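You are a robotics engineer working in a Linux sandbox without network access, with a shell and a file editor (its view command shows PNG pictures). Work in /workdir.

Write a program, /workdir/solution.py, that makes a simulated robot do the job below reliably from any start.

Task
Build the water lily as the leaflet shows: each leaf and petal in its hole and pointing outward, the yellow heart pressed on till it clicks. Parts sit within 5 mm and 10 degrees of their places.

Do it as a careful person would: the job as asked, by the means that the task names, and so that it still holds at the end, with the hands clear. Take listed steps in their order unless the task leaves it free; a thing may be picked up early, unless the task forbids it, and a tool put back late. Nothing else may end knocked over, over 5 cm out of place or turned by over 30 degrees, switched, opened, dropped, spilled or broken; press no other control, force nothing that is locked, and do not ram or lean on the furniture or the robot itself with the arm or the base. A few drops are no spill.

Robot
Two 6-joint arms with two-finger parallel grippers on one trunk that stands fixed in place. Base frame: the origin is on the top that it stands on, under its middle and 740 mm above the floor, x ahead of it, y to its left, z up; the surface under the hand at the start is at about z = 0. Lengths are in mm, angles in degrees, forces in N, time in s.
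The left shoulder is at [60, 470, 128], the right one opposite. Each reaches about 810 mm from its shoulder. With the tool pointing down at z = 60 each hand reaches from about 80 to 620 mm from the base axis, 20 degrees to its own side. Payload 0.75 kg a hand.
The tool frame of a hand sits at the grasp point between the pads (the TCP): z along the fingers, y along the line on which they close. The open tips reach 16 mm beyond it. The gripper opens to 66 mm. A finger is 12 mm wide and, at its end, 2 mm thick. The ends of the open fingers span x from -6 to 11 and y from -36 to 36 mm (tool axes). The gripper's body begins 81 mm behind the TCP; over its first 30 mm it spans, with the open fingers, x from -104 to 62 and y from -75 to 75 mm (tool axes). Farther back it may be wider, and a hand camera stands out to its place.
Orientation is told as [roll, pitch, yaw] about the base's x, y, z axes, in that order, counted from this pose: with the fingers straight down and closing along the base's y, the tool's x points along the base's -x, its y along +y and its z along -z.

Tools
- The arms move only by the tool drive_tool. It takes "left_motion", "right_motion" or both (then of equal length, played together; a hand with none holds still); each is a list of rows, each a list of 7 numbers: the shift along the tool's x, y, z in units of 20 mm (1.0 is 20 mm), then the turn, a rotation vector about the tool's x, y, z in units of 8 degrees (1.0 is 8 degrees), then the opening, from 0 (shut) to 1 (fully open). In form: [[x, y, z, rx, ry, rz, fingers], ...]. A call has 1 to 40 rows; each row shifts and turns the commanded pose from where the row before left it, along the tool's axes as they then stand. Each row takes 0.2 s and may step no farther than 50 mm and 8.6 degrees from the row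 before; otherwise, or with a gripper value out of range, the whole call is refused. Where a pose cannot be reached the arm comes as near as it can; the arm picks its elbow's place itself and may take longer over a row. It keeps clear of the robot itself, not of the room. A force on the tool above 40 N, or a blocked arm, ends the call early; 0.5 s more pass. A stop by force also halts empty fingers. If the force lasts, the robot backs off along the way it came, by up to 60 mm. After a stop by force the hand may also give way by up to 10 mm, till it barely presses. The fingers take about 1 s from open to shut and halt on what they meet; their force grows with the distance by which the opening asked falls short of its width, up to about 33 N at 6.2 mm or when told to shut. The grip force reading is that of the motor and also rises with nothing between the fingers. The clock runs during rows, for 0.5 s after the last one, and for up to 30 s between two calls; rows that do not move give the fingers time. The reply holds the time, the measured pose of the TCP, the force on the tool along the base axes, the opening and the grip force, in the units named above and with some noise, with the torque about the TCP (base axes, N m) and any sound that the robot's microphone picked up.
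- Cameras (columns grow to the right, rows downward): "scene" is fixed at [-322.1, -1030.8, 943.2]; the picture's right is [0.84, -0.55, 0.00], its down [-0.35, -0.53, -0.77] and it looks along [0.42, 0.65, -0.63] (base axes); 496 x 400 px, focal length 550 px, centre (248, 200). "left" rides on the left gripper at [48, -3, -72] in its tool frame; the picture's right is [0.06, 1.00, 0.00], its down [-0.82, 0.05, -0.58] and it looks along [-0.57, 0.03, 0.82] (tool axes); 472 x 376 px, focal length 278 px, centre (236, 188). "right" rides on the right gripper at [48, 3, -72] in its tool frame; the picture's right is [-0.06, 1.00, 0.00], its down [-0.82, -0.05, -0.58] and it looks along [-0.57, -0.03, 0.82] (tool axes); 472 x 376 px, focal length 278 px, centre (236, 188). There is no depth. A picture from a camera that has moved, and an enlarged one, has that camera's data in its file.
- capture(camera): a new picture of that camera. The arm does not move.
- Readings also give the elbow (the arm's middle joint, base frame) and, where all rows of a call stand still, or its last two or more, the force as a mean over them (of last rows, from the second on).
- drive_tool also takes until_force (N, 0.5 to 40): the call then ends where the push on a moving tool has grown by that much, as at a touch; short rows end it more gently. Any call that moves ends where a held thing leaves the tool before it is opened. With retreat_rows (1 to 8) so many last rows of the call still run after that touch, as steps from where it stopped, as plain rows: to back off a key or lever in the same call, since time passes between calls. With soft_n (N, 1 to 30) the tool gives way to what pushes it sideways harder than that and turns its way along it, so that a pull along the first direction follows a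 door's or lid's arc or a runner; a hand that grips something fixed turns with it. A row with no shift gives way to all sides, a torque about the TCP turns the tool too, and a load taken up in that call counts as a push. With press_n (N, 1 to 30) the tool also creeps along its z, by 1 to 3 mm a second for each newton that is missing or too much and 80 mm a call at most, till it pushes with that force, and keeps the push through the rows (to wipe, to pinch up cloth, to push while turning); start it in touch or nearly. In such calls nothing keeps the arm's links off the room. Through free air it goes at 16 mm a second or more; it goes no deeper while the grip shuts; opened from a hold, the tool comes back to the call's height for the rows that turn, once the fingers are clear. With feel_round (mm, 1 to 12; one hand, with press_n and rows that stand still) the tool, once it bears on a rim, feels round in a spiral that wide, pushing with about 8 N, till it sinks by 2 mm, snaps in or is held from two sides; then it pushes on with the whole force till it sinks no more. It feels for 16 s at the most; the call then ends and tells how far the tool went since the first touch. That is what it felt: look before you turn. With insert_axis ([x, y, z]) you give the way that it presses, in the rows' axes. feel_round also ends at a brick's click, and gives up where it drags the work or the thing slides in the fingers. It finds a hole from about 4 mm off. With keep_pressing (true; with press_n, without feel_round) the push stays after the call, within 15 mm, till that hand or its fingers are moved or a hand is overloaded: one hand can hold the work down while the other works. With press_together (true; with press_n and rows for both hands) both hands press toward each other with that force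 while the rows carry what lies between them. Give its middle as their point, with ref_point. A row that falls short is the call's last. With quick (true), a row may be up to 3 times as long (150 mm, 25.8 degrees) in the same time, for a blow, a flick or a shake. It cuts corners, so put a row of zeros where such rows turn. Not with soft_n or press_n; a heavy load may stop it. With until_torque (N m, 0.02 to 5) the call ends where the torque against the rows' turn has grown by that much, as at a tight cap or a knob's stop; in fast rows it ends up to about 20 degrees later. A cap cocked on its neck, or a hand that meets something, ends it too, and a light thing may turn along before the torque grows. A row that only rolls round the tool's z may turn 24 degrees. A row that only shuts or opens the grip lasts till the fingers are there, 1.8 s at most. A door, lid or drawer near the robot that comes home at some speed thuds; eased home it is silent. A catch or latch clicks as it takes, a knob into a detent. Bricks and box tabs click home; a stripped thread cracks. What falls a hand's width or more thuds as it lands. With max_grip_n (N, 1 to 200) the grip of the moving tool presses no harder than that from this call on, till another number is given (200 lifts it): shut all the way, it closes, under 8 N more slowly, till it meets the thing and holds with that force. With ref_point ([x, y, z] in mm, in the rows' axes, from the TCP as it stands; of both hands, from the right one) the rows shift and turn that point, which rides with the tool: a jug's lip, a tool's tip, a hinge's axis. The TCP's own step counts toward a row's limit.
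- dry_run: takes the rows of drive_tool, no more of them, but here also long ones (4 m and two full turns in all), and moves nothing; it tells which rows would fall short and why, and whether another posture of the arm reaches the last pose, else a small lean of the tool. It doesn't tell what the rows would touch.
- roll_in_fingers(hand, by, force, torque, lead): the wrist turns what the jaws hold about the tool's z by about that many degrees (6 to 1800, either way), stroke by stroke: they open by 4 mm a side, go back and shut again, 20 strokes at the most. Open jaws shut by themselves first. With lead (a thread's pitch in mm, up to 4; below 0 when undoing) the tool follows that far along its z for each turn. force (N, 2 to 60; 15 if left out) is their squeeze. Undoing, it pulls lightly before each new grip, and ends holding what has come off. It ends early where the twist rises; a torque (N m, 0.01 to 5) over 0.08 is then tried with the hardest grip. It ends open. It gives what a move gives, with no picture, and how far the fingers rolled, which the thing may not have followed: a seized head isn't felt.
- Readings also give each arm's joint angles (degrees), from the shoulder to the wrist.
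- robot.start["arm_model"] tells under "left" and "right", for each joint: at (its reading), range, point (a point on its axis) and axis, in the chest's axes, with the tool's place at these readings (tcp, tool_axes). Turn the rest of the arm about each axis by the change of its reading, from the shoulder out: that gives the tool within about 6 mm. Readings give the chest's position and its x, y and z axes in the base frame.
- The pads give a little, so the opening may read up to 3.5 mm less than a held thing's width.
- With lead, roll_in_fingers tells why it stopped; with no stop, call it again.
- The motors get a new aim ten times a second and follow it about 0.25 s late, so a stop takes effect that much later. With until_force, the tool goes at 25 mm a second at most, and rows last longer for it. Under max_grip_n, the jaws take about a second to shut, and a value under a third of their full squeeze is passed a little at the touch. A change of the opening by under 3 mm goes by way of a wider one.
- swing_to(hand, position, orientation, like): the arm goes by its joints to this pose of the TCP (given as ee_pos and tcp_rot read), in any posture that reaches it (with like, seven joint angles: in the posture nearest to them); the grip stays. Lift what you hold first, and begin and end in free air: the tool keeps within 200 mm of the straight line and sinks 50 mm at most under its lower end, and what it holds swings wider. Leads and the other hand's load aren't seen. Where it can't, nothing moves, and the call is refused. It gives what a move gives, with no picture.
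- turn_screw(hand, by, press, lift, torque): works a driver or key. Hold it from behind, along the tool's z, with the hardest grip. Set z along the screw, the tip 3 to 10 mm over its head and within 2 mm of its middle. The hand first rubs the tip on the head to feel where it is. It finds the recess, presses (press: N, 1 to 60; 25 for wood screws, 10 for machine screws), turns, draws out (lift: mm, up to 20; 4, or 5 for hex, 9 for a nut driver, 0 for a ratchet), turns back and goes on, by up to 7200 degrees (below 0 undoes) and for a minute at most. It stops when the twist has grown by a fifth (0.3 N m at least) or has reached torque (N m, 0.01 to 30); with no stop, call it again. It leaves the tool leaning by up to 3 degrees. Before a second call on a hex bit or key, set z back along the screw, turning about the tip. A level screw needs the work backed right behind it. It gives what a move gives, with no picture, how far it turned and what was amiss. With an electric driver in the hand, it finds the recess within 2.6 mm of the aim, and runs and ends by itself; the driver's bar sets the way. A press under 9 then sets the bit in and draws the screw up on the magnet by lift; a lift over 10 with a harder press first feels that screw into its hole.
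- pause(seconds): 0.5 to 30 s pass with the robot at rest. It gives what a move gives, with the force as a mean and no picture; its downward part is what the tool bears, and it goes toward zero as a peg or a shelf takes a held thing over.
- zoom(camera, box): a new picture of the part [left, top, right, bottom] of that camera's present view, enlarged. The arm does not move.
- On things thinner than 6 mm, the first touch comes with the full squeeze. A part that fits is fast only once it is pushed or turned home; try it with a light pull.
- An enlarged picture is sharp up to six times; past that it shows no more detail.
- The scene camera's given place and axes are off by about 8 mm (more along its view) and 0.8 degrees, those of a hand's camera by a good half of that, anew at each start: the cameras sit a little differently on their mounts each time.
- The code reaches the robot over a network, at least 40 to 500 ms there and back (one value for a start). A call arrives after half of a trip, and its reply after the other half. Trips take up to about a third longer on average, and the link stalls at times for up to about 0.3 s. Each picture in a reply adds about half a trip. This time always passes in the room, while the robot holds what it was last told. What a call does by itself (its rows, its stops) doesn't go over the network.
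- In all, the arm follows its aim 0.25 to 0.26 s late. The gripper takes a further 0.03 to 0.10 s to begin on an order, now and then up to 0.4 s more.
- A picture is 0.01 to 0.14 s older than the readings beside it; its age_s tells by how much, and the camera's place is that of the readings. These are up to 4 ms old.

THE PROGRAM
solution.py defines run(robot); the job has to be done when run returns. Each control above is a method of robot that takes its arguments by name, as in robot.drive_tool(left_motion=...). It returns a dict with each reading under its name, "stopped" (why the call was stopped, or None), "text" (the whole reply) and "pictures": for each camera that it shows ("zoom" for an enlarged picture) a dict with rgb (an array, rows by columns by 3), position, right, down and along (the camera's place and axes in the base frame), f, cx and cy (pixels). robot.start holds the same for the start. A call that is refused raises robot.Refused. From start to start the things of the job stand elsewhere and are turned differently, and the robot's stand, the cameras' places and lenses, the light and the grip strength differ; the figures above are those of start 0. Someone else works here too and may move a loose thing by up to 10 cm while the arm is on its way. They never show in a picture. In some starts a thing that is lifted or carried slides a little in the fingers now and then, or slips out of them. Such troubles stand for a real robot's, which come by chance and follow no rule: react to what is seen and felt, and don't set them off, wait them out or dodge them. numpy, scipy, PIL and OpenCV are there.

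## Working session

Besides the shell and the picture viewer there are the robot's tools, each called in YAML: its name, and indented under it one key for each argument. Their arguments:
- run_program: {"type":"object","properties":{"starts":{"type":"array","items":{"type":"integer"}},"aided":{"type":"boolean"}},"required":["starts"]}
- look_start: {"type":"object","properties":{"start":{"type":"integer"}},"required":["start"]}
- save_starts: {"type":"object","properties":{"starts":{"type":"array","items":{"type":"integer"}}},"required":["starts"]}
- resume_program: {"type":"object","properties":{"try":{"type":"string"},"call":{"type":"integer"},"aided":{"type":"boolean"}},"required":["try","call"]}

Start 0 reads:
time_s: 0.0
left_ee_pos: [287.4, -2.8, 213.9]
left_tcp_rot: [1.3, 0.7, -0.5]
left_wrist_force: [1.0, 0.1, 0.0]
left_wrist_torque: [-0.01, -0.02, -0.02]
left_opening: 66.1
left_gripper_force: 0.1
left_joint angles: [64.3, 44.0, 0.0, 24.2, 0.1, 113.3, 63.8]
left_elbow: [172.2, 241.9, 302.0]
right_ee_pos: [301.5, -289.8, 281.3]
right_tcp_rot: [-0.6, 0.9, 0.2]
right_wrist_force: [-0.1, 0.1, -0.1]
right_wrist_torque: [0.03, 0.0, -0.01]
right_opening: 65.7
right_gripper_force: 0.0
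right_joint angles: [36.7, -9.6, 0.0, 90.5, 0.1, 100.2, 36.5]
right_elbow: [65.1, -467.0, 434.3]
chest position: [0.1, -0.2, 127.9]
chest axes: [[1.0, 0.0, 0.0], [0.0, 1.0, 0.0], [0.0, 0.0, 1.0]]
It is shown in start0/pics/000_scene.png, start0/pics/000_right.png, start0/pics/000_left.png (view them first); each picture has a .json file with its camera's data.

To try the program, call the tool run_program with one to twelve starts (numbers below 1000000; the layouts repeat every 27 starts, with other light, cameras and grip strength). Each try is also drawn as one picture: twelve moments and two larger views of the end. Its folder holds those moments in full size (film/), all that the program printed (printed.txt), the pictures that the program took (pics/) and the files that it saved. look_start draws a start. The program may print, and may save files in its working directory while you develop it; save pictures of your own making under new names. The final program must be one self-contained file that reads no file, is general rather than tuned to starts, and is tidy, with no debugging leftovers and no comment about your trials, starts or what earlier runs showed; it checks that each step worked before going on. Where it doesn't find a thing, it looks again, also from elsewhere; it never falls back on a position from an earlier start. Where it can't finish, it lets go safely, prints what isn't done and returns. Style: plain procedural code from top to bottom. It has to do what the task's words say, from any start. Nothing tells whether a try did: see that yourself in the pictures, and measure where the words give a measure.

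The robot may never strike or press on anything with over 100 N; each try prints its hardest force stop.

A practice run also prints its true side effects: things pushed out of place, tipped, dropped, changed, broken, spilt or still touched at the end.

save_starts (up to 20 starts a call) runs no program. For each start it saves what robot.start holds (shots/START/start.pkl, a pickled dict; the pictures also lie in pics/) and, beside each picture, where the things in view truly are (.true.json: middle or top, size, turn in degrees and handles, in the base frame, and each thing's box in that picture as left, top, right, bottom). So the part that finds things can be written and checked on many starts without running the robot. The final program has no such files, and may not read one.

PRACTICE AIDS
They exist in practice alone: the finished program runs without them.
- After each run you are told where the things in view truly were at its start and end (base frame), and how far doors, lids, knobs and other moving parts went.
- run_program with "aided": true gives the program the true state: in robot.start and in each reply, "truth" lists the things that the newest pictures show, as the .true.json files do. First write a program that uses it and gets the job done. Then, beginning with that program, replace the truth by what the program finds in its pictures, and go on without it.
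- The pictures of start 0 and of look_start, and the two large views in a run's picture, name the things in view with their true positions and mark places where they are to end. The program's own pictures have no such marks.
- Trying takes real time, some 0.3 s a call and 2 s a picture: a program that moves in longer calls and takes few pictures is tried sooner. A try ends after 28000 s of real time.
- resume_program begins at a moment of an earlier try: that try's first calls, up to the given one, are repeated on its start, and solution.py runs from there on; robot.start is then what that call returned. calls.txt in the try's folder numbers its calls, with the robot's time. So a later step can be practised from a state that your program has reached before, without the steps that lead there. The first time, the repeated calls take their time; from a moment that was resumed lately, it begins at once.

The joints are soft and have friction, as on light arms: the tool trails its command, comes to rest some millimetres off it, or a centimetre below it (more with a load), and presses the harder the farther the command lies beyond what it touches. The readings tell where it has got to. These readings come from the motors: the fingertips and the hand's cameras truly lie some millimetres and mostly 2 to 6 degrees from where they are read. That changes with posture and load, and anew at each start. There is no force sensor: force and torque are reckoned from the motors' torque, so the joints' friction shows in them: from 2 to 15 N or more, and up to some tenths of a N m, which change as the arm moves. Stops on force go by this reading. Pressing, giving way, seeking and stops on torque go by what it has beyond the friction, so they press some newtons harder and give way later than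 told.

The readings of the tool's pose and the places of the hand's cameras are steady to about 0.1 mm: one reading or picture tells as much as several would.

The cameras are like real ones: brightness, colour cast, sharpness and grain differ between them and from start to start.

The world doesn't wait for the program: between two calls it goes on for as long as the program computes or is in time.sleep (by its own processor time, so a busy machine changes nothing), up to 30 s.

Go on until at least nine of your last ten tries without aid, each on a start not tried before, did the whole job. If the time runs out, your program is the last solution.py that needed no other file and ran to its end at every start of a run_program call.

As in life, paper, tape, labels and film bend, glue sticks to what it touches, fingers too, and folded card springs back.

```bash
cd /workdir; ls -laR . | head -50; cat start0/pics/*.json; nproc; free -g
```

```text
.:
total 16
drwxr-xr-x  4 agent agent 4096 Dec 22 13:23 .
drwxr-xr-x 22 root  root  4096 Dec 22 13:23 ..
drwxr-xr-x  2 agent agent 4096 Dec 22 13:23 pics
drwxr-xr-x  3 agent agent 4096 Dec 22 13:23 start0

./pics:
total 8
drwxr-xr-x 2 agent agent 4096 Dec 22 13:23 .
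drwxr-xr-x 4 agent agent 4096 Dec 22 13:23 ..

./start0:
total 12
drwxr-xr-x 3 agent agent 4096 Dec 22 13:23 .
drwxr-xr-x 4 agent agent 4096 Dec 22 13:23 ..
drwxr-xr-x 2 agent agent 4096 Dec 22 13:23 pics

./start0/pics:
total 792
drwxr-xr-x 2 agent agent   4096 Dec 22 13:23 .
drwxr-xr-x 3 agent agent   4096 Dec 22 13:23 ..
-rw-r--r-- 1 agent agent    190 Jan  1  1970 000_left.json
-rw-r--r-- 1 agent agent 218321 Jan  1  1970 000_left.png
-rw-r--r-- 1 agent agent    198 Jan  1  1970 000_right.json
-rw-r--r-- 1 agent agent 240811 Jan  1  1970 000_right.png
-rw-r--r-- 1 agent agent    197 Jan  1  1970 000_scene.json
-rw-r--r-- 1 agent agent 326483 Jan  1  1970 000_scene.png
{"position": [242.4, -6.9, 286.3], "right": [-0.0504, 0.9984, 0.023], "down": [0.824, 0.0286, 0.5659], "along": [0.5644, 0.0475, -0.8242], "f": 278.1, "cx": 236.0, "cy": 188.0, "age_s": 0.1}{"position": [254.7, -286.4, 353.1], "right": [0.0576, 0.9982, -0.0116], "down": [0.8257, -0.0411, 0.5626], "along": [0.5612, -0.0419, -0.8266], "f": 278.1, "cx": 236.0, "cy": 188.0, "age_s": 0.087}{"position": [-322.1, -1030.8, 943.2], "right": [0.8377, -0.5462, 0.0], "down": [-0.3465, -0.5314, -0.773], "along": [0.4222, 0.6475, -0.6344], "f": 549.5, "cx": 248.0, "cy": 200.0, "age_s": 0.088}2
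               total        used        free      shared  buff/cache   available
Mem:               3           0           3           0           0           3
Swap:              0           0           0
```

View /workdir/start0/pics/000_scene.png

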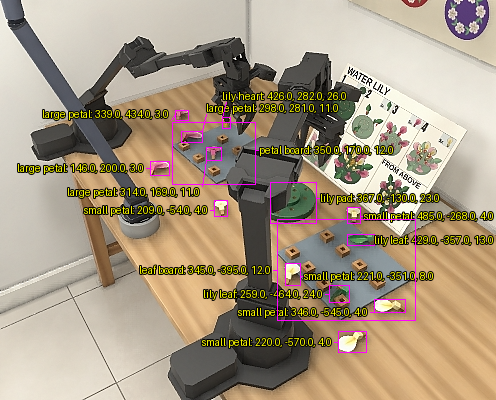

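View /workdir/start0/pics/000_right.png

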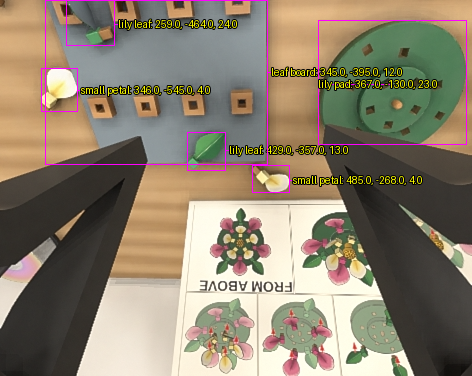

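View /workdir/start0/pics/000_left.png

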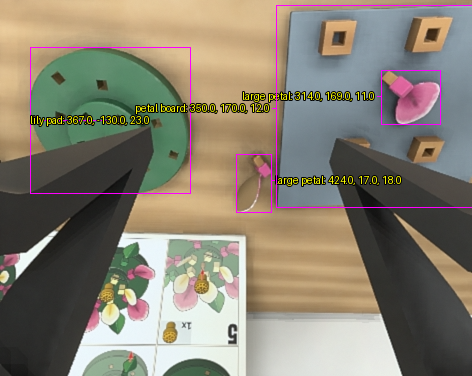

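save_starts:
  starts: [0,1,2,3,4,5,6,7,8,9,10,11,12,13,14,15,16,17,18,19]

```text
shots/0: start.pkl, pics/000_scene.true.json, pics/000_right.true.json, pics/000_left.true.json
shots/1: start.pkl, pics/000_scene.true.json, pics/000_right.true.json, pics/000_left.true.json
shots/2: start.pkl, pics/000_scene.true.json, pics/000_right.true.json, pics/000_left.true.json
shots/3: start.pkl, pics/000_scene.true.json, pics/000_right.true.json, pics/000_left.true.json
shots/4: start.pkl, pics/000_scene.true.json, pics/000_right.true.json, pics/000_left.true.json
shots/5: start.pkl, pics/000_scene.true.json, pics/000_right.true.json, pics/000_left.true.json
shots/6: start.pkl, pics/000_scene.true.json, pics/000_right.true.json, pics/000_left.true.json
shots/7: start.pkl, pics/000_scene.true.json, pics/000_right.true.json, pics/000_left.true.json
shots/8: start.pkl, pics/000_scene.true.json, pics/000_right.true.json, pics/000_left.true.json
shots/9: start.pkl, pics/000_scene.true.json, pics/000_right.true.json, pics/000_left.true.json
shots/10: start.pkl, pics/000_scene.true.json, pics/000_right.true.json, pics/000_left.true.json
shots/11: start.pkl, pics/000_scene.true.json, pics/000_right.true.json, pics/000_left.true.json
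shots/12: start.pkl, pics/000_scene.true.json, pics/000_right.true.json, pics/000_left.true.json
shots/13: start.pkl, pics/000_scene.true.json, pics/000_right.true.json, pics/000_left.true.json
shots/14: start.pkl, pics/000_scene.true.json, pics/000_right.true.json, pics/000_left.true.json
shots/15: start.pkl, pics/000_scene.true.json, pics/000_right.true.json, pics/000_left.true.json
shots/16: start.pkl, pics/000_scene.true.json, pics/000_right.true.json, pics/000_left.true.json
shots/17: start.pkl, pics/000_scene.true.json, pics/000_right.true.json, pics/000_left.true.json
shots/18: start.pkl, pics/000_scene.true.json, pics/000_right.true.json, pics/000_left.true.json
shots/19: start.pkl, pics/000_scene.true.json, pics/000_right.true.json, pics/000_left.true.json
```

look_start:
  start: 1

```text
time_s: 0.0
left_ee_pos: [327.7, 130.5, 215.0]
left_tcp_rot: [1.0, 0.8, -0.4]
left_wrist_force: [0.3, -0.3, 0.7]
left_wrist_torque: [-0.02, 0.02, 0.02]
left_opening: 65.6
left_gripper_force: 0.0
left_joint angles: [51.7, 15.4, 0.0, 72.0, 0.0, 93.8, 51.3]
left_elbow: [143.1, 362.0, 400.3]
right_ee_pos: [364.0, -203.0, 215.7]
right_tcp_rot: [-0.8, 0.9, 0.4]
right_wrist_force: [0.3, -0.6, -0.3]
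right_wrist_torque: [0.02, 0.02, -0.01]
right_opening: 66.0
right_gripper_force: 0.1
right_joint angles: [41.3, 9.6, 0.0, 80.2, 0.0, 91.5, 40.9]
right_elbow: [141.5, -395.3, 416.6]
chest position: [-0.0, -0.1, 128.0]
chest axes: [[1.0, 0.0004, 0.0], [-0.0004, 1.0, 0.0], [0.0, 0.0, 1.0]]
pictures: runs/002_start1/pics/000_scene.png, runs/002_start1/pics/000_right.png, runs/002_start1/pics/000_left.png
```

```bash
cd /workdir; cat shots/0/pics/000_scene.true.json; echo; cat shots/0/pics/000_right.true.json; echo; python3 -c "
import pickle
d=pickle.load(open('shots/0/start.pkl','rb'))
for k,v in d.items():
    if k=='pictures':
        for c,p in v.items(): print(c,{a:(b.shape if a=='rgb' else b) for a,b in p.items()})
    else: print(k,v)
"; python3 -V; pip list 2>/dev/null; which gcc g++ cc
```

```text
{"time_s": 0.0, "things": [{"name": "lily pad", "centre": [367.0, -130.0, 23.0], "size": [158.0, 158.0, 45.0], "yaw": -56.0, "tilt": 0, "foot_top_z": [0.0, 45.0], "box": [270, 182, 316, 223]}, {"name": "lily leaf", "centre": [259.0, -464.0, 24.0], "size": [34.0, 66.0, 28.0], "yaw": 11.0, "tilt": 90, "foot_top_z": [-2.0, 50.0], "box": [329, 285, 349, 302]}, {"name": "lily leaf", "centre": [429.0, -357.0, 13.0], "size": [34.0, 66.0, 28.0], "yaw": 37.0, "tilt": 20, "foot_top_z": [-12.0, 37.0], "box": [347, 234, 374, 245]}, {"name": "large petal", "centre": [424.0, 17.0, 18.0], "size": [46.0, 61.0, 44.0], "yaw": 125.0, "tilt": 90, "foot_top_z": [-15.0, 51.0]}, {"name": "large petal", "centre": [314.0, 169.0, 11.0], "size": [46.0, 61.0, 44.0], "yaw": -31.0, "tilt": 39, "foot_top_z": [-25.0, 48.0], "box": [206, 147, 221, 160]}, {"name": "large petal", "centre": [298.0, 281.0, 11.0], "size": [46.0, 61.0, 44.0], "yaw": -84.0, "tilt": 39, "foot_top_z": [-25.0, 48.0], "box": [181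, 131, 202, 142]}, {"name": "large petal", "centre": [146.0, 200.0, 3.0], "size": [46.0, 61.0, 44.0], "yaw": -63.0, "tilt": 39, "foot_top_z": [-33.0, 40.0], "box": [150, 161, 169, 175]}, {"name": "large petal", "centre": [339.0, 434.0, 3.0], "size": [46.0, 61.0, 44.0], "yaw": -40.0, "tilt": 39, "foot_top_z": [-33.0, 40.0], "box": [175, 110, 188, 120]}, {"name": "small petal", "centre": [209.0, -54.0, 4.0], "size": [36.0, 41.0, 55.0], "yaw": -24.0, "tilt": 60, "foot_top_z": [-27.0, 36.0], "box": [214, 200, 227, 216]}, {"name": "small petal", "centre": [346.0, -545.0, 4.0], "size": [36.0, 41.0, 55.0], "yaw": 41.0, "tilt": 60, "foot_top_z": [-27.0, 36.0], "box": [374, 299, 405, 312]}, {"name": "small petal", "centre": [221.0, -351.0, 8.0], "size": [36.0, 41.0, 55.0], "yaw": -53.0, "tilt": 53, "foot_top_z": [-25.0, 41.0], "box": [285, 263, 300, 285]}, {"name": "small petal", "centre": [485.0, -268.0, 4.0], "size": [36.0, 41.0, 55.0], "yaw": -39.0, "tilt": 60, "foot_top_z": [-27.0, 36.0], "box": [347, 207, 360, 223]}, {"name": "small petal", "centre": [220.0, -570.0, 4.0], "size": [36.0, 41.0, 55.0], "yaw": 88.0, "tilt": 60, "foot_top_z": [-27.0, 36.0], "box": [338, 331, 366, 352]}, {"name": "lily heart", "centre": [426.0, 282.0, 26.0], "size": [27.0, 27.0, 36.0], "yaw": -146.0, "tilt": 0, "foot_top_z": [8.0, 44.0], "box": [222, 117, 230, 128]}, {"name": "petal board", "centre": [350.0, 170.0, 12.0], "size": [240.0, 220.0, 23.0], "yaw": -85.0, "tilt": 0, "foot_top_z": [0.0, 23.0], "box": [172, 122, 255, 184]}, {"name": "leaf board", "centre": [345.0, -395.0, 12.0], "size": [240.0, 220.0, 23.0], "yaw": -90.0, "tilt": 0, "foot_top_z": [0.0, 23.0], "box": [277, 219, 415, 320]}]}
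{"time_s": 0.0, "things": [{"name": "lily pad", "centre": [367.0, -130.0, 23.0], "size": [158.0, 158.0, 45.0], "yaw": -56.0, "tilt": 0, "foot_top_z": [0.0, 45.0], "box": [318, 20, 466, 144]}, {"name": "lily leaf", "centre": [259.0, -464.0, 24.0], "size": [34.0, 66.0, 28.0], "yaw": 11.0, "tilt": 90, "foot_top_z": [-2.0, 50.0], "box": [66, 0, 114, 45]}, {"name": "lily leaf", "centre": [429.0, -357.0, 13.0], "size": [34.0, 66.0, 28.0], "yaw": 37.0, "tilt": 20, "foot_top_z": [-12.0, 37.0], "box": [187, 132, 225, 170]}, {"name": "large petal", "centre": [424.0, 17.0, 18.0], "size": [46.0, 61.0, 44.0], "yaw": 125.0, "tilt": 90, "foot_top_z": [-15.0, 51.0]}, {"name": "large petal", "centre": [314.0, 169.0, 11.0], "size": [46.0, 61.0, 44.0], "yaw": -31.0, "tilt": 39, "foot_top_z": [-25.0, 48.0]}, {"name": "large petal", "centre": [298.0, 281.0, 11.0], "size": [46.0, 61.0, 44.0], "yaw": -84.0, "tilt": 39, "foot_top_z": [-25.0, 48.0]}, {"name": "large petal", "centre": [146.0, 200.0, 3.0], "size": [46.0, 61.0, 44.0], "yaw": -63.0, "tilt": 39, "foot_top_z": [-33.0, 40.0]}, {"name": "large petal", "centre": [339.0, 434.0, 3.0], "size": [46.0, 61.0, 44.0], "yaw": -40.0, "tilt": 39, "foot_top_z": [-33.0, 40.0]}, {"name": "small petal", "centre": [209.0, -54.0, 4.0], "size": [36.0, 41.0, 55.0], "yaw": -24.0, "tilt": 60, "foot_top_z": [-27.0, 36.0]}, {"name": "small petal", "centre": [346.0, -545.0, 4.0], "size": [36.0, 41.0, 55.0], "yaw": 41.0, "tilt": 60, "foot_top_z": [-27.0, 36.0], "box": [41, 68, 77, 111]}, {"name": "small petal", "centre": [221.0, -351.0, 8.0], "size": [36.0, 41.0, 55.0], "yaw": -53.0, "tilt": 53, "foot_top_z": [-25.0, 41.0]}, {"name": "small petal", "centre": [485.0, -268.0, 4.0], "size": [36.0, 41.0, 55.0], "yaw": -39.0, "tilt": 60, "foot_top_z": [-27.0, 36.0],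 "box": [252, 165, 289, 192]}, {"name": "small petal", "centre": [220.0, -570.0, 4.0], "size": [36.0, 41.0, 55.0], "yaw": 88.0, "tilt": 60, "foot_top_z": [-27.0, 36.0]}, {"name": "lily heart", "centre": [426.0, 282.0, 26.0], "size": [27.0, 27.0, 36.0], "yaw": -146.0, "tilt": 0, "foot_top_z": [8.0, 44.0]}, {"name": "petal board", "centre": [350.0, 170.0, 12.0], "size": [240.0, 220.0, 23.0], "yaw": -85.0, "tilt": 0, "foot_top_z": [0.0, 23.0]}, {"name": "leaf board", "centre": [345.0, -395.0, 12.0], "size": [240.0, 220.0, 23.0], "yaw": -90.0, "tilt": 0, "foot_top_z": [0.0, 23.0], "box": [45, 0, 267, 164]}]}
stopped None
text time_s: 0.0
left_ee_pos: [287.4, -2.8, 213.9]
left_tcp_rot: [1.3, 0.7, -0.5]
left_wrist_force: [1.0, 0.1, 0.0]
left_wrist_torque: [-0.01, -0.02, -0.02]
left_opening: 66.1
left_gripper_force: 0.1
left_joint angles: [64.3, 44.0, 0.0, 24.2, 0.1, 113.3, 63.8]
left_elbow: [172.2, 241.9, 302.0]
right_ee_pos: [301.5, -289.8, 281.3]
right_tcp_rot: [-0.6, 0.9, 0.2]
right_wrist_force: [-0.1, 0.1, -0.1]
right_wrist_torque: [0.03, 0.0, -0.01]
right_opening: 65.7
right_gripper_force: 0.0
right_joint angles: [36.7, -9.6, 0.0, 90.5, 0.1, 100.2, 36.5]
right_elbow: [65.1, -467.0, 434.3]
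chest position: [0.1, -0.2, 127.9]
chest axes: [[1.0, 0.0, 0.0], [0.0, 1.0, 0.0], [0.0, 0.0, 1.0]]
time_s 0.0
left_ee_pos [287.4, -2.8, 213.9]
left_tcp_rot [1.3, 0.7, -0.5]
left_wrist_force [1.0, 0.1, 0.0]
left_wrist_torque [-0.01, -0.02, -0.02]
left_opening 66.1
left_gripper_force 0.1
left_joint angles [64.3, 44.0, 0.0, 24.2, 0.1, 113.3, 63.8]
left_elbow [172.2, 241.9, 302.0]
right_ee_pos [301.5, -289.8, 281.3]
right_tcp_rot [-0.6, 0.9, 0.2]
right_wrist_force [-0.1, 0.1, -0.1]
right_wrist_torque [0.03, 0.0, -0.01]
right_opening 65.7
right_gripper_force 0.0
right_joint angles [36.7, -9.6, 0.0, 90.5, 0.1, 100.2, 36.5]
right_elbow [65.1, -467.0, 434.3]
chest position [0.1, -0.2, 127.9]
chest axes [[1.0, 0.0, 0.0], [0.0, 1.0, 0.0], [0.0, 0.0, 1.0]]
scene {'position': array([ -322.1, -1030.8,   943.2]), 'right': array([ 0.8377, -0.5462,  0.    ]), 'down': array([-0.3465, -0.5314, -0.773 ]), 'along': array([ 0.4222,  0.6475, -0.6344]), 'f': 549.5, 'cx': 248.0, 'cy': 200.0, 'age_s': 0.088, 'rgb': (400, 496, 3)}
right {'position': array([ 254.7, -286.4,  353.1]), 'right': array([ 0.0576,  0.9982, -0.0116]), 'down': array([ 0.8257, -0.0411,  0.5626]), 'along': array([ 0.5612, -0.0419, -0.8266]), 'f': 278.1, 'cx': 236.0, 'cy': 188.0, 'age_s': 0.087, 'rgb': (376, 472, 3)}
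left {'position': array([242.4,  -6.9, 286.3]), 'right': array([-0.0504,  0.9984,  0.023 ]), 'down': array([0.824 , 0.0286, 0.5659]), 'along': array([ 0.5644,  0.0475, -0.8242]), 'f': 278.1, 'cx': 236.0, 'cy': 188.0, 'age_s': 0.1, 'rgb': (376, 472, 3)}
arm_model {'left': {'at': [64.27, 44.04, 0.0, 24.16, 0.1, 113.29, 63.77], 'range': [[-175.0, 175.0], [-104.0, 70.0], [0.0, 0.0], [2.0, 178.0], [-175.0, 175.0], [-105.0, 126.0], [-175.0, 175.0]], 'point': [[60.0, 470.0, -48.0], [60.0, 470.0, 0.0], [60.0, 470.0, 0.0], [169.1, 243.6, 174.3], [249.8, 76.3, 248.6], [290.1, -7.3, 285.7], [288.7, -5.0, 181.0]], 'axis': [[0.0, 0.0, -1.0], [0.9008, 0.4342, 0.0], [0.0, 0.0, 0.0], [0.9008, 0.4342, 0.0], [-0.4031, 0.8364, -0.3714], [0.9011, 0.4336, -0.0016], [0.0127, -0.0227, 0.9997]], 'slides': [False, False, False, False, False, False, False], 'tcp': [287.6, -2.8, 86.0], 'tool_axes': [[-0.9999, 0.0083, 0.0121], [0.0086, 0.9997, 0.0226], [-0.0119, 0.0227, -0.9997]]}, 'right': {'at': [36.69, -9.56, 0.0, 90.47, 0.09, 100.19, 36.48], 'range': [[-175.0, 175.0], [-104.0, 70.0], [0.0, 0.0], [2.0, 178.0], [-175.0, 175.0], [-105.0, 126.0], [-175.0, 175.0]], 'point': [[60.0, -470.0, -48.0], [60.0, -470.0, 0.0], [60.0, -470.0, 0.0], [67.1, -464.7, 305.8], [225.5, -346.7, 337.4], [304.7, -287.7, 353.2], [303.0, -288.8, 248.4]], 'axis': [[0.0, 0.0, 1.0], [-0.5974, 0.8019, 0.0], [0.0, 0.0, 0.0], [-0.5974, 0.8019, 0.0], [0.7918, 0.5899, 0.158], [-0.5976, 0.8018, 0.0015], [-0.0162, -0.0102, -0.9998]], 'slides': [False, False, False, False, False, False, False], 'tcp': [301.5, -289.7, 153.5], 'tool_axes': [[-0.9999, -0.0029, 0.0155], [-0.0031, 0.9999, -0.0102], [-0.0154, -0.0102, -0.9998]]}}
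Python 3.13.15which: no gcc in (/usr/local/sbin:/usr/local/bin:/usr/sbin:/usr/bin:/sbin:/bin)
which: no g++ in (/usr/local/sbin:/usr/local/bin:/usr/sbin:/usr/bin:/sbin:/bin)
which: no cc in (/usr/local/sbin:/usr/local/bin:/usr/sbin:/usr/bin:/sbin:/bin)
```

View /workdir/runs/002_start1/pics/000_scene.png

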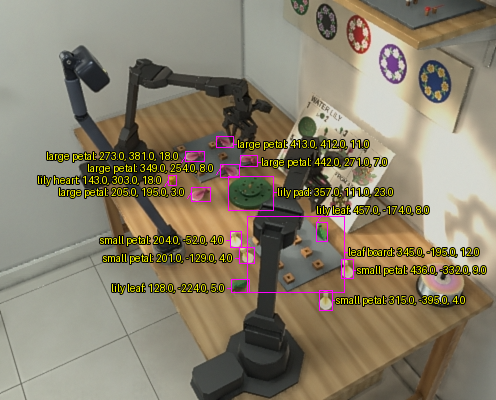

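```bash
cd /workdir; python3 -c "
import json,glob
for s in range(20):
    seen={}
    for c in ['scene','left','right']:
        for t in json.load(open(f'shots/{s}/pics/000_{c}.true.json'))['things']:
            seen[(t['name'],tuple(t['centre']))]=t
    print('--',s)
    print('; '.join(f\"{t['name'].replace('lily ','').replace(' petal','')} {[int(x) for x in t['centre']]} y{t['yaw']:.0f} t{t['tilt']}\" for t in seen.values()))
    print({(t['name'],tuple(t['size'])) for t in seen.values()})
"; python3 -c "
import numpy,scipy,cv2,PIL;print(numpy.__version__,scipy.__version__,cv2.__version__,PIL.__version__)"; python3 -c "help('modules')" 2>/dev/null | tail -90
```

```text
-- 0
pad [367, -130, 23] y-56 t0; leaf [259, -464, 24] y11 t90; leaf [429, -357, 13] y37 t20; large [424, 17, 18] y125 t90; large [314, 169, 11] y-31 t39; large [298, 281, 11] y-84 t39; large [146, 200, 3] y-63 t39; large [339, 434, 3] y-40 t39; small [209, -54, 4] y-24 t60; small [346, -545, 4] y41 t60; small [221, -351, 8] y-53 t53; small [485, -268, 4] y-39 t60; small [220, -570, 4] y88 t60; heart [426, 282, 26] y-146 t0; petal board [350, 170, 12] y-85 t0; leaf board [345, -395, 12] y-90 t0
{('lily heart', (27.0, 27.0, 36.0)), ('large petal', (46.0, 61.0, 44.0)), ('petal board', (240.0, 220.0, 23.0)), ('small petal', (36.0, 41.0, 55.0)), ('leaf board', (240.0, 220.0, 23.0)), ('lily pad', (158.0, 158.0, 45.0)), ('lily leaf', (34.0, 66.0, 28.0))}
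-- 1
pad [357, 111, 23] y-82 t0; leaf [437, -47, 5] y133 t20; leaf [457, -174, 8] y160 t13; leaf [128, -224, 5] y-79 t20; large [273, 381, 18] y80 t27; large [205, 195, 3] y92 t39; large [442, 271, 7] y26 t33; large [413, 412, 11] y-142 t39; large [349, 254, 8] y-136 t47; small [363, -88, 19] y164 t30; small [204, -52, 4] y165 t60; small [436, -332, 9] y158 t68; small [315, -395, 4] y144 t60; small [201, -129, 4] y-178 t60; heart [143, 303, 18] y132 t0; leaf board [345, -195, 12] y-90 t0
{('lily heart', (27.0, 27.0, 36.0)), ('large petal', (46.0, 61.0, 44.0)), ('small petal', (36.0, 41.0, 55.0)), ('leaf board', (240.0, 220.0, 23.0)), ('lily pad', (158.0, 158.0, 45.0)), ('lily leaf', (34.0, 66.0, 28.0))}
-- 2
pad [193, 40, 23] y-178 t0; leaf [255, -85, 10] y-20 t31; leaf [80, -103, 5] y32 t20; leaf [409, 61, 5] y144 t20; large [266, 440, 11] y96 t39; large [313, 220, 3] y102 t39; large [400, 321, 14] y-41 t57; large [404, 412, 8] y-84 t46; large [166, 172, 3] y-98 t39; small [450, -88, 4] y-67 t60; small [298, -322, 9] y-157 t68; small [446, -290, 4] y-115 t60; small [176, -198, 8] y-13 t53; small [334, -297, 20] y96 t44; heart [350, 144, 18] y-18 t0; leaf board [295, -195, 12] y-90 t0
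{('lily heart', (27.0, 27.0, 36.0)), ('large petal', (46.0, 61.0, 44.0)), ('small petal', (36.0, 41.0, 55.0)), ('leaf board', (240.0, 220.0, 23.0)), ('lily pad', (158.0, 158.0, 45.0)), ('lily leaf', (34.0, 66.0, 28.0))}
-- 3
pad [414, 31, 23] y85 t0; leaf [261, 76, 5] y-31 t20; leaf [291, -181, 13] y-177 t20; leaf [112, -285, 5] y-99 t20; large [263, 503, 8] y68 t47; large [156, 200, 3] y92 t39; large [452, 321, 11] y177 t39; large [420, 511, 8] y36 t46; large [117, 288, 3] y72 t39; small [320, 173, 4] y-62 t60; small [200, -212, 12] y-179 t146; small [277, -374, 4] y105 t60; small [448, -134, 8] y123 t53; small [163, -51, 4] y67 t60; heart [305, 380, 26] y41 t0; leaf board [345, -195, 12] y-90 t0
{('lily heart', (27.0, 27.0, 36.0)), ('large petal', (46.0, 61.0, 44.0)), ('small petal', (36.0, 41.0, 55.0)), ('leaf board', (240.0, 220.0, 23.0)), ('lily pad', (158.0, 158.0, 45.0)), ('lily leaf', (34.0, 66.0, 28.0))}
-- 4
pad [375, 144, 23] y99 t0; leaf [427, -352, 5] y-6 t20; leaf [438, -151, 13] y7 t20; leaf [264, -381, 5] y120 t20; large [412, 475, 11] y93 t39; large [66, 338, 3] y100 t39; large [273, 282, 18] y72 t27; large [309, 371, 11] y149 t39; large [417, -9, 3] y103 t39; small [182, 177, 4] y24 t60; small [458, -60, 4] y46 t60; small [229, -55, 8] y-166 t53; small [175, -291, 4] y75 t60; small [300, -66, 9] y30 t68; heart [435, 543, 18] y166 t0; leaf board [345, -195, 12] y-90 t0
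{('lily heart', (27.0, 27.0, 36.0)), ('large petal', (46.0, 61.0, 44.0)), ('small petal', (36.0, 41.0, 55.0)), ('leaf board', (240.0, 220.0, 23.0)), ('lily pad', (158.0, 158.0, 45.0)), ('lily leaf', (34.0, 66.0, 28.0))}
-- 5
pad [239, -3, 23] y-142 t0; leaf [216, -461, 5] y84 t20; leaf [377, -343, 20] y83 t6; leaf [585, -290, 5] y170 t20; large [310, 156, 8] y-163 t46; large [95, 227, 3] y-42 t39; large [416, 410, 4] y-74 t40; large [435, 176, 7] y71 t33; large [330, 424, 3] y-101 t39; small [274, -156, 4] y92 t60; small [425, -147, 8] y161 t53; small [196, -337, 4] y-156 t60; small [411, -231, 12] y-19 t60; small [393, -417, 8] y-42 t53; heart [329, 251, 26] y-15 t0; petal board [345, 275, 12] y-90 t0
{('lily heart', (27.0, 27.0, 36.0)), ('large petal', (46.0, 61.0, 44.0)), ('petal board', (240.0, 220.0, 23.0)), ('small petal', (36.0, 41.0, 55.0)), ('lily pad', (158.0, 158.0, 45.0)), ('lily leaf', (34.0, 66.0, 28.0))}
-- 6
pad [379, 45, 23] y95 t0; leaf [354, -245, 13] y102 t29; leaf [440, -375, 9] y157 t28; leaf [511, -173, 12] y164 t174; large [178, 324, 3] y170 t39; large [165, 57, 3] y171 t39; large [142, 163, 3] y107 t39; large [444, 396, 11] y-105 t39; large [219, 453, 3] y93 t39; small [170, -306, 4] y131 t60; small [280, -397, 12] y-74 t146; small [311, -441, 4] y-115 t60; small [247, -2, 4] y-61 t60; small [199, -106, 4] y121 t60; heart [417, 184, 18] y-7 t0; leaf board [345, -245, 12] y-90 t0
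{('lily heart', (27.0, 27.0, 36.0)), ('large petal', (46.0, 61.0, 44.0)), ('small petal', (36.0, 41.0, 55.0)), ('leaf board', (240.0, 220.0, 23.0)), ('lily pad', (158.0, 158.0, 45.0)), ('lily leaf', (34.0, 66.0, 28.0))}
-- 7
pad [324, 43, 23] y-7 t0; leaf [447, -142, 5] y-100 t20; leaf [355, -281, 20] y-32 t6; leaf [447, -326, 9] y-81 t28; large [443, 333, 7] y126 t33; large [213, 471, 3] y56 t39; large [148, 51, 3] y150 t39; large [474, 245, 8] y-105 t46; small [201, -92, 4] y-129 t60; small [213, -388, 8] y-112 t53; small [361, -121, 4] y4 t60; small [270, -319, 21] y95 t43; small [379, -430, 8] y36 t53; heart [151, 189, 18] y-113 t0; leaf board [345, -295, 12] y-90 t0; petal board [345, 275, 12] y-90 t0
{('lily heart', (27.0, 27.0, 36.0)), ('large petal', (46.0, 61.0, 44.0)), ('petal board', (240.0, 220.0, 23.0)), ('small petal', (36.0, 41.0, 55.0)), ('leaf board', (240.0, 220.0, 23.0)), ('lily pad', (158.0, 158.0, 45.0)), ('lily leaf', (34.0, 66.0, 28.0))}
-- 8
pad [317, 117, 23] y-3 t0; leaf [170, -287, 8] y-40 t13; leaf [92, -190, 5] y-132 t20; leaf [359, -167, 20] y90 t6; large [309, 481, 8] y-9 t46; large [78, 338, 3] y2 t39; large [385, 257, 9] y112 t49; large [281, 360, 11] y164 t39; large [401, 518, 8] y-36 t46; small [176, -137, 20] y71 t90; small [194, -21, 4] y-162 t60; small [450, -203, 4] y-95 t60; small [273, -127, 12] y-173 t60; small [212, -215, 21] y164 t43; heart [228, 436, 26] y-55 t0; leaf board [295, -195, 12] y-90 t0
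{('lily heart', (27.0, 27.0, 36.0)), ('large petal', (46.0, 61.0, 44.0)), ('small petal', (36.0, 41.0, 55.0)), ('leaf board', (240.0, 220.0, 23.0)), ('lily pad', (158.0, 158.0, 45.0)), ('lily leaf', (34.0, 66.0, 28.0))}
-- 9
pad [305, 140, 23] y-89 t0; leaf [163, 179, 5] y27 t20; leaf [344, -259, 10] y149 t37; leaf [317, -155, 24] y8 t90; large [183, 376, 8] y101 t46; large [117, 293, 3] y56 t39; large [389, 287, 7] y51 t33; small [265, -33, 8] y171 t53; small [380, -18, 9] y-40 t68; small [192, 38, 4] y-148 t60; small [281, -324, 4] y-74 t60; small [163, -236, 8] y-113 t53; heart [416, 57, 18] y177 t0; leaf board [295, -145, 12] y-90 t0; leaflet [574, 26, 133] y-93 t0; petal board [295, 425, 12] y-90 t0
{('lily leaflet', (420.0, 193.0, 265.0)), ('lily heart', (27.0, 27.0, 36.0)), ('large petal', (46.0, 61.0, 44.0)), ('petal board', (240.0, 220.0, 23.0)), ('small petal', (36.0, 41.0, 55.0)), ('leaf board', (240.0, 220.0, 23.0)), ('lily pad', (158.0, 158.0, 45.0)), ('lily leaf', (34.0, 66.0, 28.0))}
-- 10
pad [364, 159, 23] y151 t0; leaf [177, -47, 5] y17 t20; leaf [214, -371, 5] y107 t20; leaf [304, -93, 13] y-109 t20; large [457, 402, 8] y-53 t47; large [317, 611, 3] y-54 t39; large [457, 496, 8] y-65 t46; large [196, 184, 3] y-161 t39; large [218, 362, 17] y91 t158; small [207, -203, 4] y-166 t60; small [220, 53, 4] y-176 t60; small [443, -317, 4] y-175 t60; small [467, -76, 9] y-80 t68; small [290, -276, 8] y28 t53; heart [189, 290, 18] y124 t0; leaf board [345, -145, 12] y-90 t0
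{('lily heart', (27.0, 27.0, 36.0)), ('large petal', (46.0, 61.0, 44.0)), ('small petal', (36.0, 41.0, 55.0)), ('leaf board', (240.0, 220.0, 23.0)), ('lily pad', (158.0, 158.0, 45.0)), ('lily leaf', (34.0, 66.0, 28.0))}
-- 11
pad [334, 41, 23] y-67 t0; leaf [90, 90, 5] y76 t20; leaf [251, -348, 10] y-175 t26; leaf [455, -303, 16] y115 t90; large [187, 240, 3] y2 t39; large [270, 347, 11] y-107 t39; large [379, 197, 3] y94 t39; large [4, 303, 3] y108 t39; large [378, 319, 31] y-78 t3; small [176, -83, 4] y-95 t60; small [331, -454, 4] y156 t60; small [141, 28, 4] y41 t60; small [175, -198, 8] y-23 t53; small [380, -129, 8] y-152 t53; heart [262, 192, 18] y-122 t0; leaf board [295, -245, 12] y-90 t0
{('lily heart', (27.0, 27.0, 36.0)), ('large petal', (46.0, 61.0, 44.0)), ('small petal', (36.0, 41.0, 55.0)), ('leaf board', (240.0, 220.0, 23.0)), ('lily pad', (158.0, 158.0, 45.0)), ('lily leaf', (34.0, 66.0, 28.0))}
-- 12
pad [393, 59, 23] y147 t0; leaf [342, -92, 20] y-90 t6; leaf [180, -174, 5] y129 t20; leaf [429, -167, 13] y39 t20; large [467, 469, 21] y81 t90; large [171, 288, 3] y-75 t39; large [478, 351, 8] y-99 t46; large [153, 179, 3] y-150 t39; small [250, 23, 4] y-38 t60; small [225, 129, 4] y45 t60; small [368, -333, 20] y-94 t90; small [322, -322, 9] y177 t68; heart [187, -70, 18] y68 t0; leaf board [345, -195, 12] y-90 t0; leaflet [617, 92, 133] y-89 t0; petal board [360, 392, 12] y-86 t0
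{('lily leaflet', (420.0, 193.0, 265.0)), ('lily heart', (27.0, 27.0, 36.0)), ('large petal', (46.0, 61.0, 44.0)), ('petal board', (240.0, 220.0, 23.0)), ('small petal', (36.0, 41.0, 55.0)), ('leaf board', (240.0, 220.0, 23.0)), ('lily pad', (158.0, 158.0, 45.0)), ('lily leaf', (34.0, 66.0, 28.0))}
-- 13
pad [219, 5, 23] y-6 t0; leaf [72, -186, 5] y16 t20; leaf [303, -497, 5] y-171 t20; leaf [212, -175, 9] y74 t28; large [391, 485, 3] y-59 t39; large [286, 190, 26] y91 t90; large [96, 218, 3] y58 t39; large [478, 86, 3] y-16 t39; large [337, 164, 7] y42 t33; small [405, -50, 4] y8 t60; small [355, 65, 4] y38 t60; small [327, -325, 12] y47 t60; small [300, -141, 4] y95 t60; small [208, -245, 8] y-91 t53; leaf board [345, -295, 12] y-90 t0; petal board [345, 275, 12] y-90 t0
{('large petal', (46.0, 61.0, 44.0)), ('petal board', (240.0, 220.0, 23.0)), ('small petal', (36.0, 41.0, 55.0)), ('leaf board', (240.0, 220.0, 23.0)), ('lily pad', (158.0, 158.0, 45.0)), ('lily leaf', (34.0, 66.0, 28.0))}
-- 14
pad [172, 245, 23] y1 t0; leaf [466, -16, 9] y-98 t28; leaf [397, -291, 5] y68 t20; leaf [150, -62, 5] y17 t20; large [301, 253, 3] y23 t39; large [409, 303, 3] y86 t39; large [436, 398, 11] y-178 t39; large [428, 637, 3] y-138 t39; small [395, -114, 22] y98 t79; small [185, 59, 4] y14 t60; small [243, 124, 4] y-72 t60; small [349, 59, 4] y41 t60; small [501, -78, 4] y-98 t60; heart [393, 186, 18] y75 t0; leaf board [345, -95, 12] y-90 t0; petal board [345, 475, 12] y-90 t0
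{('lily heart', (27.0, 27.0, 36.0)), ('large petal', (46.0, 61.0, 44.0)), ('petal board', (240.0, 220.0, 23.0)), ('small petal', (36.0, 41.0, 55.0)), ('leaf board', (240.0, 220.0, 23.0)), ('lily pad', (158.0, 158.0, 45.0)), ('lily leaf', (34.0, 66.0, 28.0))}
-- 15
pad [212, 70, 23] y-14 t0; leaf [364, 110, 5] y-2 t20; leaf [494, -125, 16] y118 t90; leaf [459, -229, 13] y8 t20; large [228, 453, 3] y-165 t39; large [464, 324, 11] y-29 t39; large [175, 343, 3] y41 t39; large [476, 127, 3] y-42 t39; large [289, 251, 9] y32 t45; small [362, -147, 19] y-154 t45; small [313, -227, 22] y157 t79; small [157, -113, 4] y60 t60; small [168, -294, 4] y60 t60; small [431, 16, 4] y-58 t60; heart [379, 489, 26] y-162 t0; leaf board [361, -208, 12] y-87 t0
{('lily heart', (27.0, 27.0, 36.0)), ('large petal', (46.0, 61.0, 44.0)), ('small petal', (36.0, 41.0, 55.0)), ('leaf board', (240.0, 220.0, 23.0)), ('lily pad', (158.0, 158.0, 45.0)), ('lily leaf', (34.0, 66.0, 28.0))}
-- 16
pad [188, 104, 23] y-79 t0; leaf [271, -83, 13] y-171 t20; leaf [384, -124, 13] y-22 t20; leaf [-3, -136, 5] y107 t20; large [410, 338, 8] y-112 t46; large [396, 265, 3] y-79 t39; large [124, 240, 3] y-158 t39; large [404, 469, 8] y-66 t46; large [367, 590, 3] y-78 t39; small [346, -239, 17] y142 t60; small [374, 29, 4] y35 t60; small [217, -167, 21] y119 t42; small [277, -265, 16] y-75 t83; small [365, -321, 4] y-85 t60; heart [316, 508, 26] y-96 t0; leaf board [295, -145, 12] y-90 t0
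{('lily heart', (27.0, 27.0, 36.0)), ('large petal', (46.0, 61.0, 44.0)), ('small petal', (36.0, 41.0, 55.0)), ('leaf board', (240.0, 220.0, 23.0)), ('lily pad', (158.0, 158.0, 45.0)), ('lily leaf', (34.0, 66.0, 28.0))}
-- 17
pad [359, 210, 23] y-90 t0; leaf [192, 217, 5] y158 t20; leaf [169, -70, 5] y5 t20; leaf [339, -274, 5] y-87 t20; large [129, 595, 3] y118 t39; large [231, 524, 11] y-16 t48; large [553, 548, 3] y-39 t39; large [344, 563, 11] y-56 t39; large [200, 403, 3] y-10 t39; small [495, -115, 4] y-135 t60; small [468, 39, 4] y56 t60; small [269, -273, 4] y-113 t60; small [178, -210, 4] y135 t60; heart [476, 233, 18] y45 t0; leaf board [345, -95, 12] y-90 t0; leaflet [615, 230, 133] y-88 t0
{('lily leaflet', (420.0, 193.0, 265.0)), ('lily heart', (27.0, 27.0, 36.0)), ('large petal', (46.0, 61.0, 44.0)), ('small petal', (36.0, 41.0, 55.0)), ('leaf board', (240.0, 220.0, 23.0)), ('lily pad', (158.0, 158.0, 45.0)), ('lily leaf', (34.0, 66.0, 28.0))}
-- 18
pad [329, 229, 23] y-90 t0; leaf [187, 282, 5] y61 t20; leaf [128, -38, 5] y-78 t20; leaf [449, -125, 10] y-59 t31; large [474, 564, 8] y-107 t46; large [301, 391, 11] y38 t39; large [559, 457, 3] y-4 t39; large [109, 591, 3] y116 t39; large [184, 382, 3] y-163 t39; small [172, 210, 4] y14 t60; small [172, 93, 4] y32 t60; small [179, -229, 4] y93 t60; small [380, -251, 4] y11 t60; small [328, -253, 4] y-84 t60; heart [346, 507, 26] y-87 t0; leaf board [350, -95, 12] y-88 t0
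{('lily heart', (27.0, 27.0, 36.0)), ('large petal', (46.0, 61.0, 44.0)), ('small petal', (36.0, 41.0, 55.0)), ('leaf board', (240.0, 220.0, 23.0)), ('lily pad', (158.0, 158.0, 45.0)), ('lily leaf', (34.0, 66.0, 28.0))}
-- 19
pad [339, 81, 23] y-170 t0; leaf [321, -80, 8] y173 t13; leaf [409, -159, 13] y15 t20; leaf [168, -125, 5] y163 t20; large [328, 326, 11] y-154 t39; large [247, 242, 8] y-163 t46; large [398, 466, 11] y-111 t39; large [497, 293, 14] y133 t165; small [202, -3, 4] y0 t60; small [442, -256, 8] y92 t53; small [183, 36, 4] y117 t60; small [293, -334, 9] y-177 t68; small [337, -244, 12] y-135 t60; heart [168, 147, 18] y-120 t0; leaf board [345, -195, 12] y-90 t0; leaflet [587, 38, 133] y-90 t0
{('lily leaflet', (420.0, 193.0, 265.0)), ('lily heart', (27.0, 27.0, 36.0)), ('large petal', (46.0, 61.0, 44.0)), ('small petal', (36.0, 41.0, 55.0)), ('leaf board', (240.0, 220.0, 23.0)), ('lily pad', (158.0, 158.0, 45.0)), ('lily leaf', (34.0, 66.0, 28.0))}
2.3.5 1.16.1 4.12.0 12.3.0

Please wait a moment while I gather a list of all available modules...

OpenGL              _stat               fcntl               readline
PIL                 _statistics         filecmp             reprlib
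__future__          _string             fileinput           resource
__hello__           _strptime           fnmatch             rlcompleter
__phello__          _struct             fractions           robot_link
_abc                _suggestions        fsspec              runpy
_aix_support        _symtable           ftplib              sched
_android_support    _sysconfig          functools           scipy
_apple_support      _sysconfigdata__linux_x86_64-linux-gnu gc                  secrets
_ast                _testbuffer         genericpath         select
_asyncio            _testcapi           getopt              selectors
_bisect             _testclinic         getpass             shelve
_blake2             _testclinic_limited gettext             shlex
_bz2                _testexternalinspection glfw                shutil
_codecs             _testimportmultiple glob                signal
_codecs_cn          _testinternalcapi   graphlib            site
_codecs_hk          _testlimitedcapi    grp                 smtplib
_codecs_iso2022     _testmultiphase     gzip                socket
_codecs_jp          _testsinglephase    hashlib             socketserver
_codecs_kr          _thread             heapq               sqlite3
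_codecs_tw          _threading_local    hmac                sre_compile
_collections        _tokenize           html                sre_constants
_collections_abc    _tracemalloc        http                sre_parse
_colorize           _typing             idlelib             ssl
_compat_pickle      _uuid               imaplib             stat
_compression        _warnings           importlib           statistics
_contextvars        _weakref            importlib_resources string
_csv                _weakrefset         inspect             stringprep
_ctypes             _xxtestfuzz         io                  struct
_ctypes_test        _zoneinfo           ipaddress           subprocess
_curses             abc                 itertools           symtable
_curses_panel       absl                json                sys
_datetime           antigravity         keyword             sysconfig
_dbm                argparse            linecache           syslog
_decimal            array               locale              tabnanny
_elementtree        ast                 logging             tarfile
_functools          asyncio             lzma                tempfile
_gdbm               atexit              mailbox             termios
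_hashlib            base64              marshal             test
_heapq              bdb                 math                textwrap
_imp                binascii            mimetypes           this
_interpchannels     bisect              mmap                threading
_interpqueues       builtins            modulefinder        time
_interpreters       bz2                 mujoco              timeit
_io                 cProfile            multiprocessing     tkinter
_ios_support        calendar            netrc               token
_json               cmath               ntpath              tokenize
_locale             cmd                 nturl2path          tomllib
_lsprof             code                numbers             trace
_lzma               codecs              numpy               traceback
_markupbase         codeop              opcode              tracemalloc
_md5                collections         operator            tty
_multibytecodec     colorsys            optparse            turtle
_multiprocessing    compileall          os                  turtledemo
_opcode             concurrent          pathlib             types
_opcode_metadata    configparser        pdb                 typing
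_operator           contextlib          pickle              typing_extensions
_osx_support        contextvars         pickletools         unicodedata
_pickle             copy                pkgutil             unittest
_posixshmem         copyreg             platform            urllib
_posixsubprocess    csv                 plistlib            uuid
_py_abc             ctypes              poplib              venv
_pydatetime         curses              posix               warnings
_pydecimal          cv2                 posixpath           wave
_pyio               dataclasses         pprint              weakref
_pylong             datetime            profile             webbrowser
_pyrepl             dbm                 pstats              wsgiref
_queue              decimal             pty                 xml
_random             difflib             pwd                 xmlrpc
_sha1               dis                 py_compile          xxlimited
_sha2               doctest             pyclbr              xxlimited_35
_sha3               email               pydoc               xxsubtype
_signal             encodings           pydoc_data          zipapp
_sitebuiltins       ensurepip           pyexpat             zipfile
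_socket             enum                queue               zipimport
_sqlite3            errno               quopri              zipp
_sre                etils               random              zlib
_ssl                faulthandler        re                  zoneinfo

Enter any module name to get more help.  Or, type "modules spam" to search
for modules whose name or summary contain the string "spam".
```

save_starts:
  starts: [20,21,22,23,24,25,26,27,28,54]

```text
shots/20: start.pkl, pics/000_scene.true.json, pics/000_right.true.json, pics/000_left.true.json
shots/21: start.pkl, pics/000_scene.true.json, pics/000_right.true.json, pics/000_left.true.json
shots/22: start.pkl, pics/000_scene.true.json, pics/000_right.true.json, pics/000_left.true.json
shots/23: start.pkl, pics/000_scene.true.json, pics/000_right.true.json, pics/000_left.true.json
shots/24: start.pkl, pics/000_scene.true.json, pics/000_right.true.json, pics/000_left.true.json
shots/25: start.pkl, pics/000_scene.true.json, pics/000_right.true.json, pics/000_left.true.json
shots/26: start.pkl, pics/000_scene.true.json, pics/000_right.true.json, pics/000_left.true.json
shots/27: start.pkl, pics/000_scene.true.json, pics/000_right.true.json, pics/000_left.true.json
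shots/28: start.pkl, pics/000_scene.true.json, pics/000_right.true.json, pics/000_left.true.json
shots/54: start.pkl, pics/000_scene.true.json, pics/000_right.true.json, pics/000_left.true.json
```

```bash
cd /workdir; cat > solution.py <<'EOF'
import time
def run(robot):
    t=time.time()
    r=robot.zoom(camera="scene", box=[300,55,480,215])
    print(r["text"], {k:(v.shape if k=="rgb" else v) for k,v in r["pictures"]["zoom"].items()}, time.time()-t)
    for box in ([180,195,300,300],[310,10,472,150],[240,150,300,200],[180,120,240,175],[30,60,90,115],[55,0,125,55]):
        t=time.time()
        r=robot.zoom(camera="right", box=box)
        print(r["text"], {k:(v.shape if k=="rgb" else v) for k,v in r["pictures"]["zoom"].items()}, time.time()-t)
    for box in ([370,60,450,130],[215,145,295,215],[20,35,200,200],[300,5,380,70]):
        r=robot.zoom(camera="left", box=box)
    t=time.time()
    r=robot.drive_tool(left_motion=[[0,0,-1,0,0,0,1]]*3)
    print(r.keys(), r["text"], r["pictures"].keys(), time.time()-t)
    t=time.time()
    r=robot.capture(camera="left")
    print(r.keys(), r["text"], r["pictures"].keys(), time.time()-t)
    print(r.get("truth"))
    t=time.time()
    r=robot.pause(seconds=1)
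    print(r.keys(), r["text"], r["pictures"].keys(), time.time()-t)
    r=robot.dry_run(left_motion=[[0,0,-1,0,0,0,1]]*30)
    print(r)
EOF
```

```text
(no output)
```

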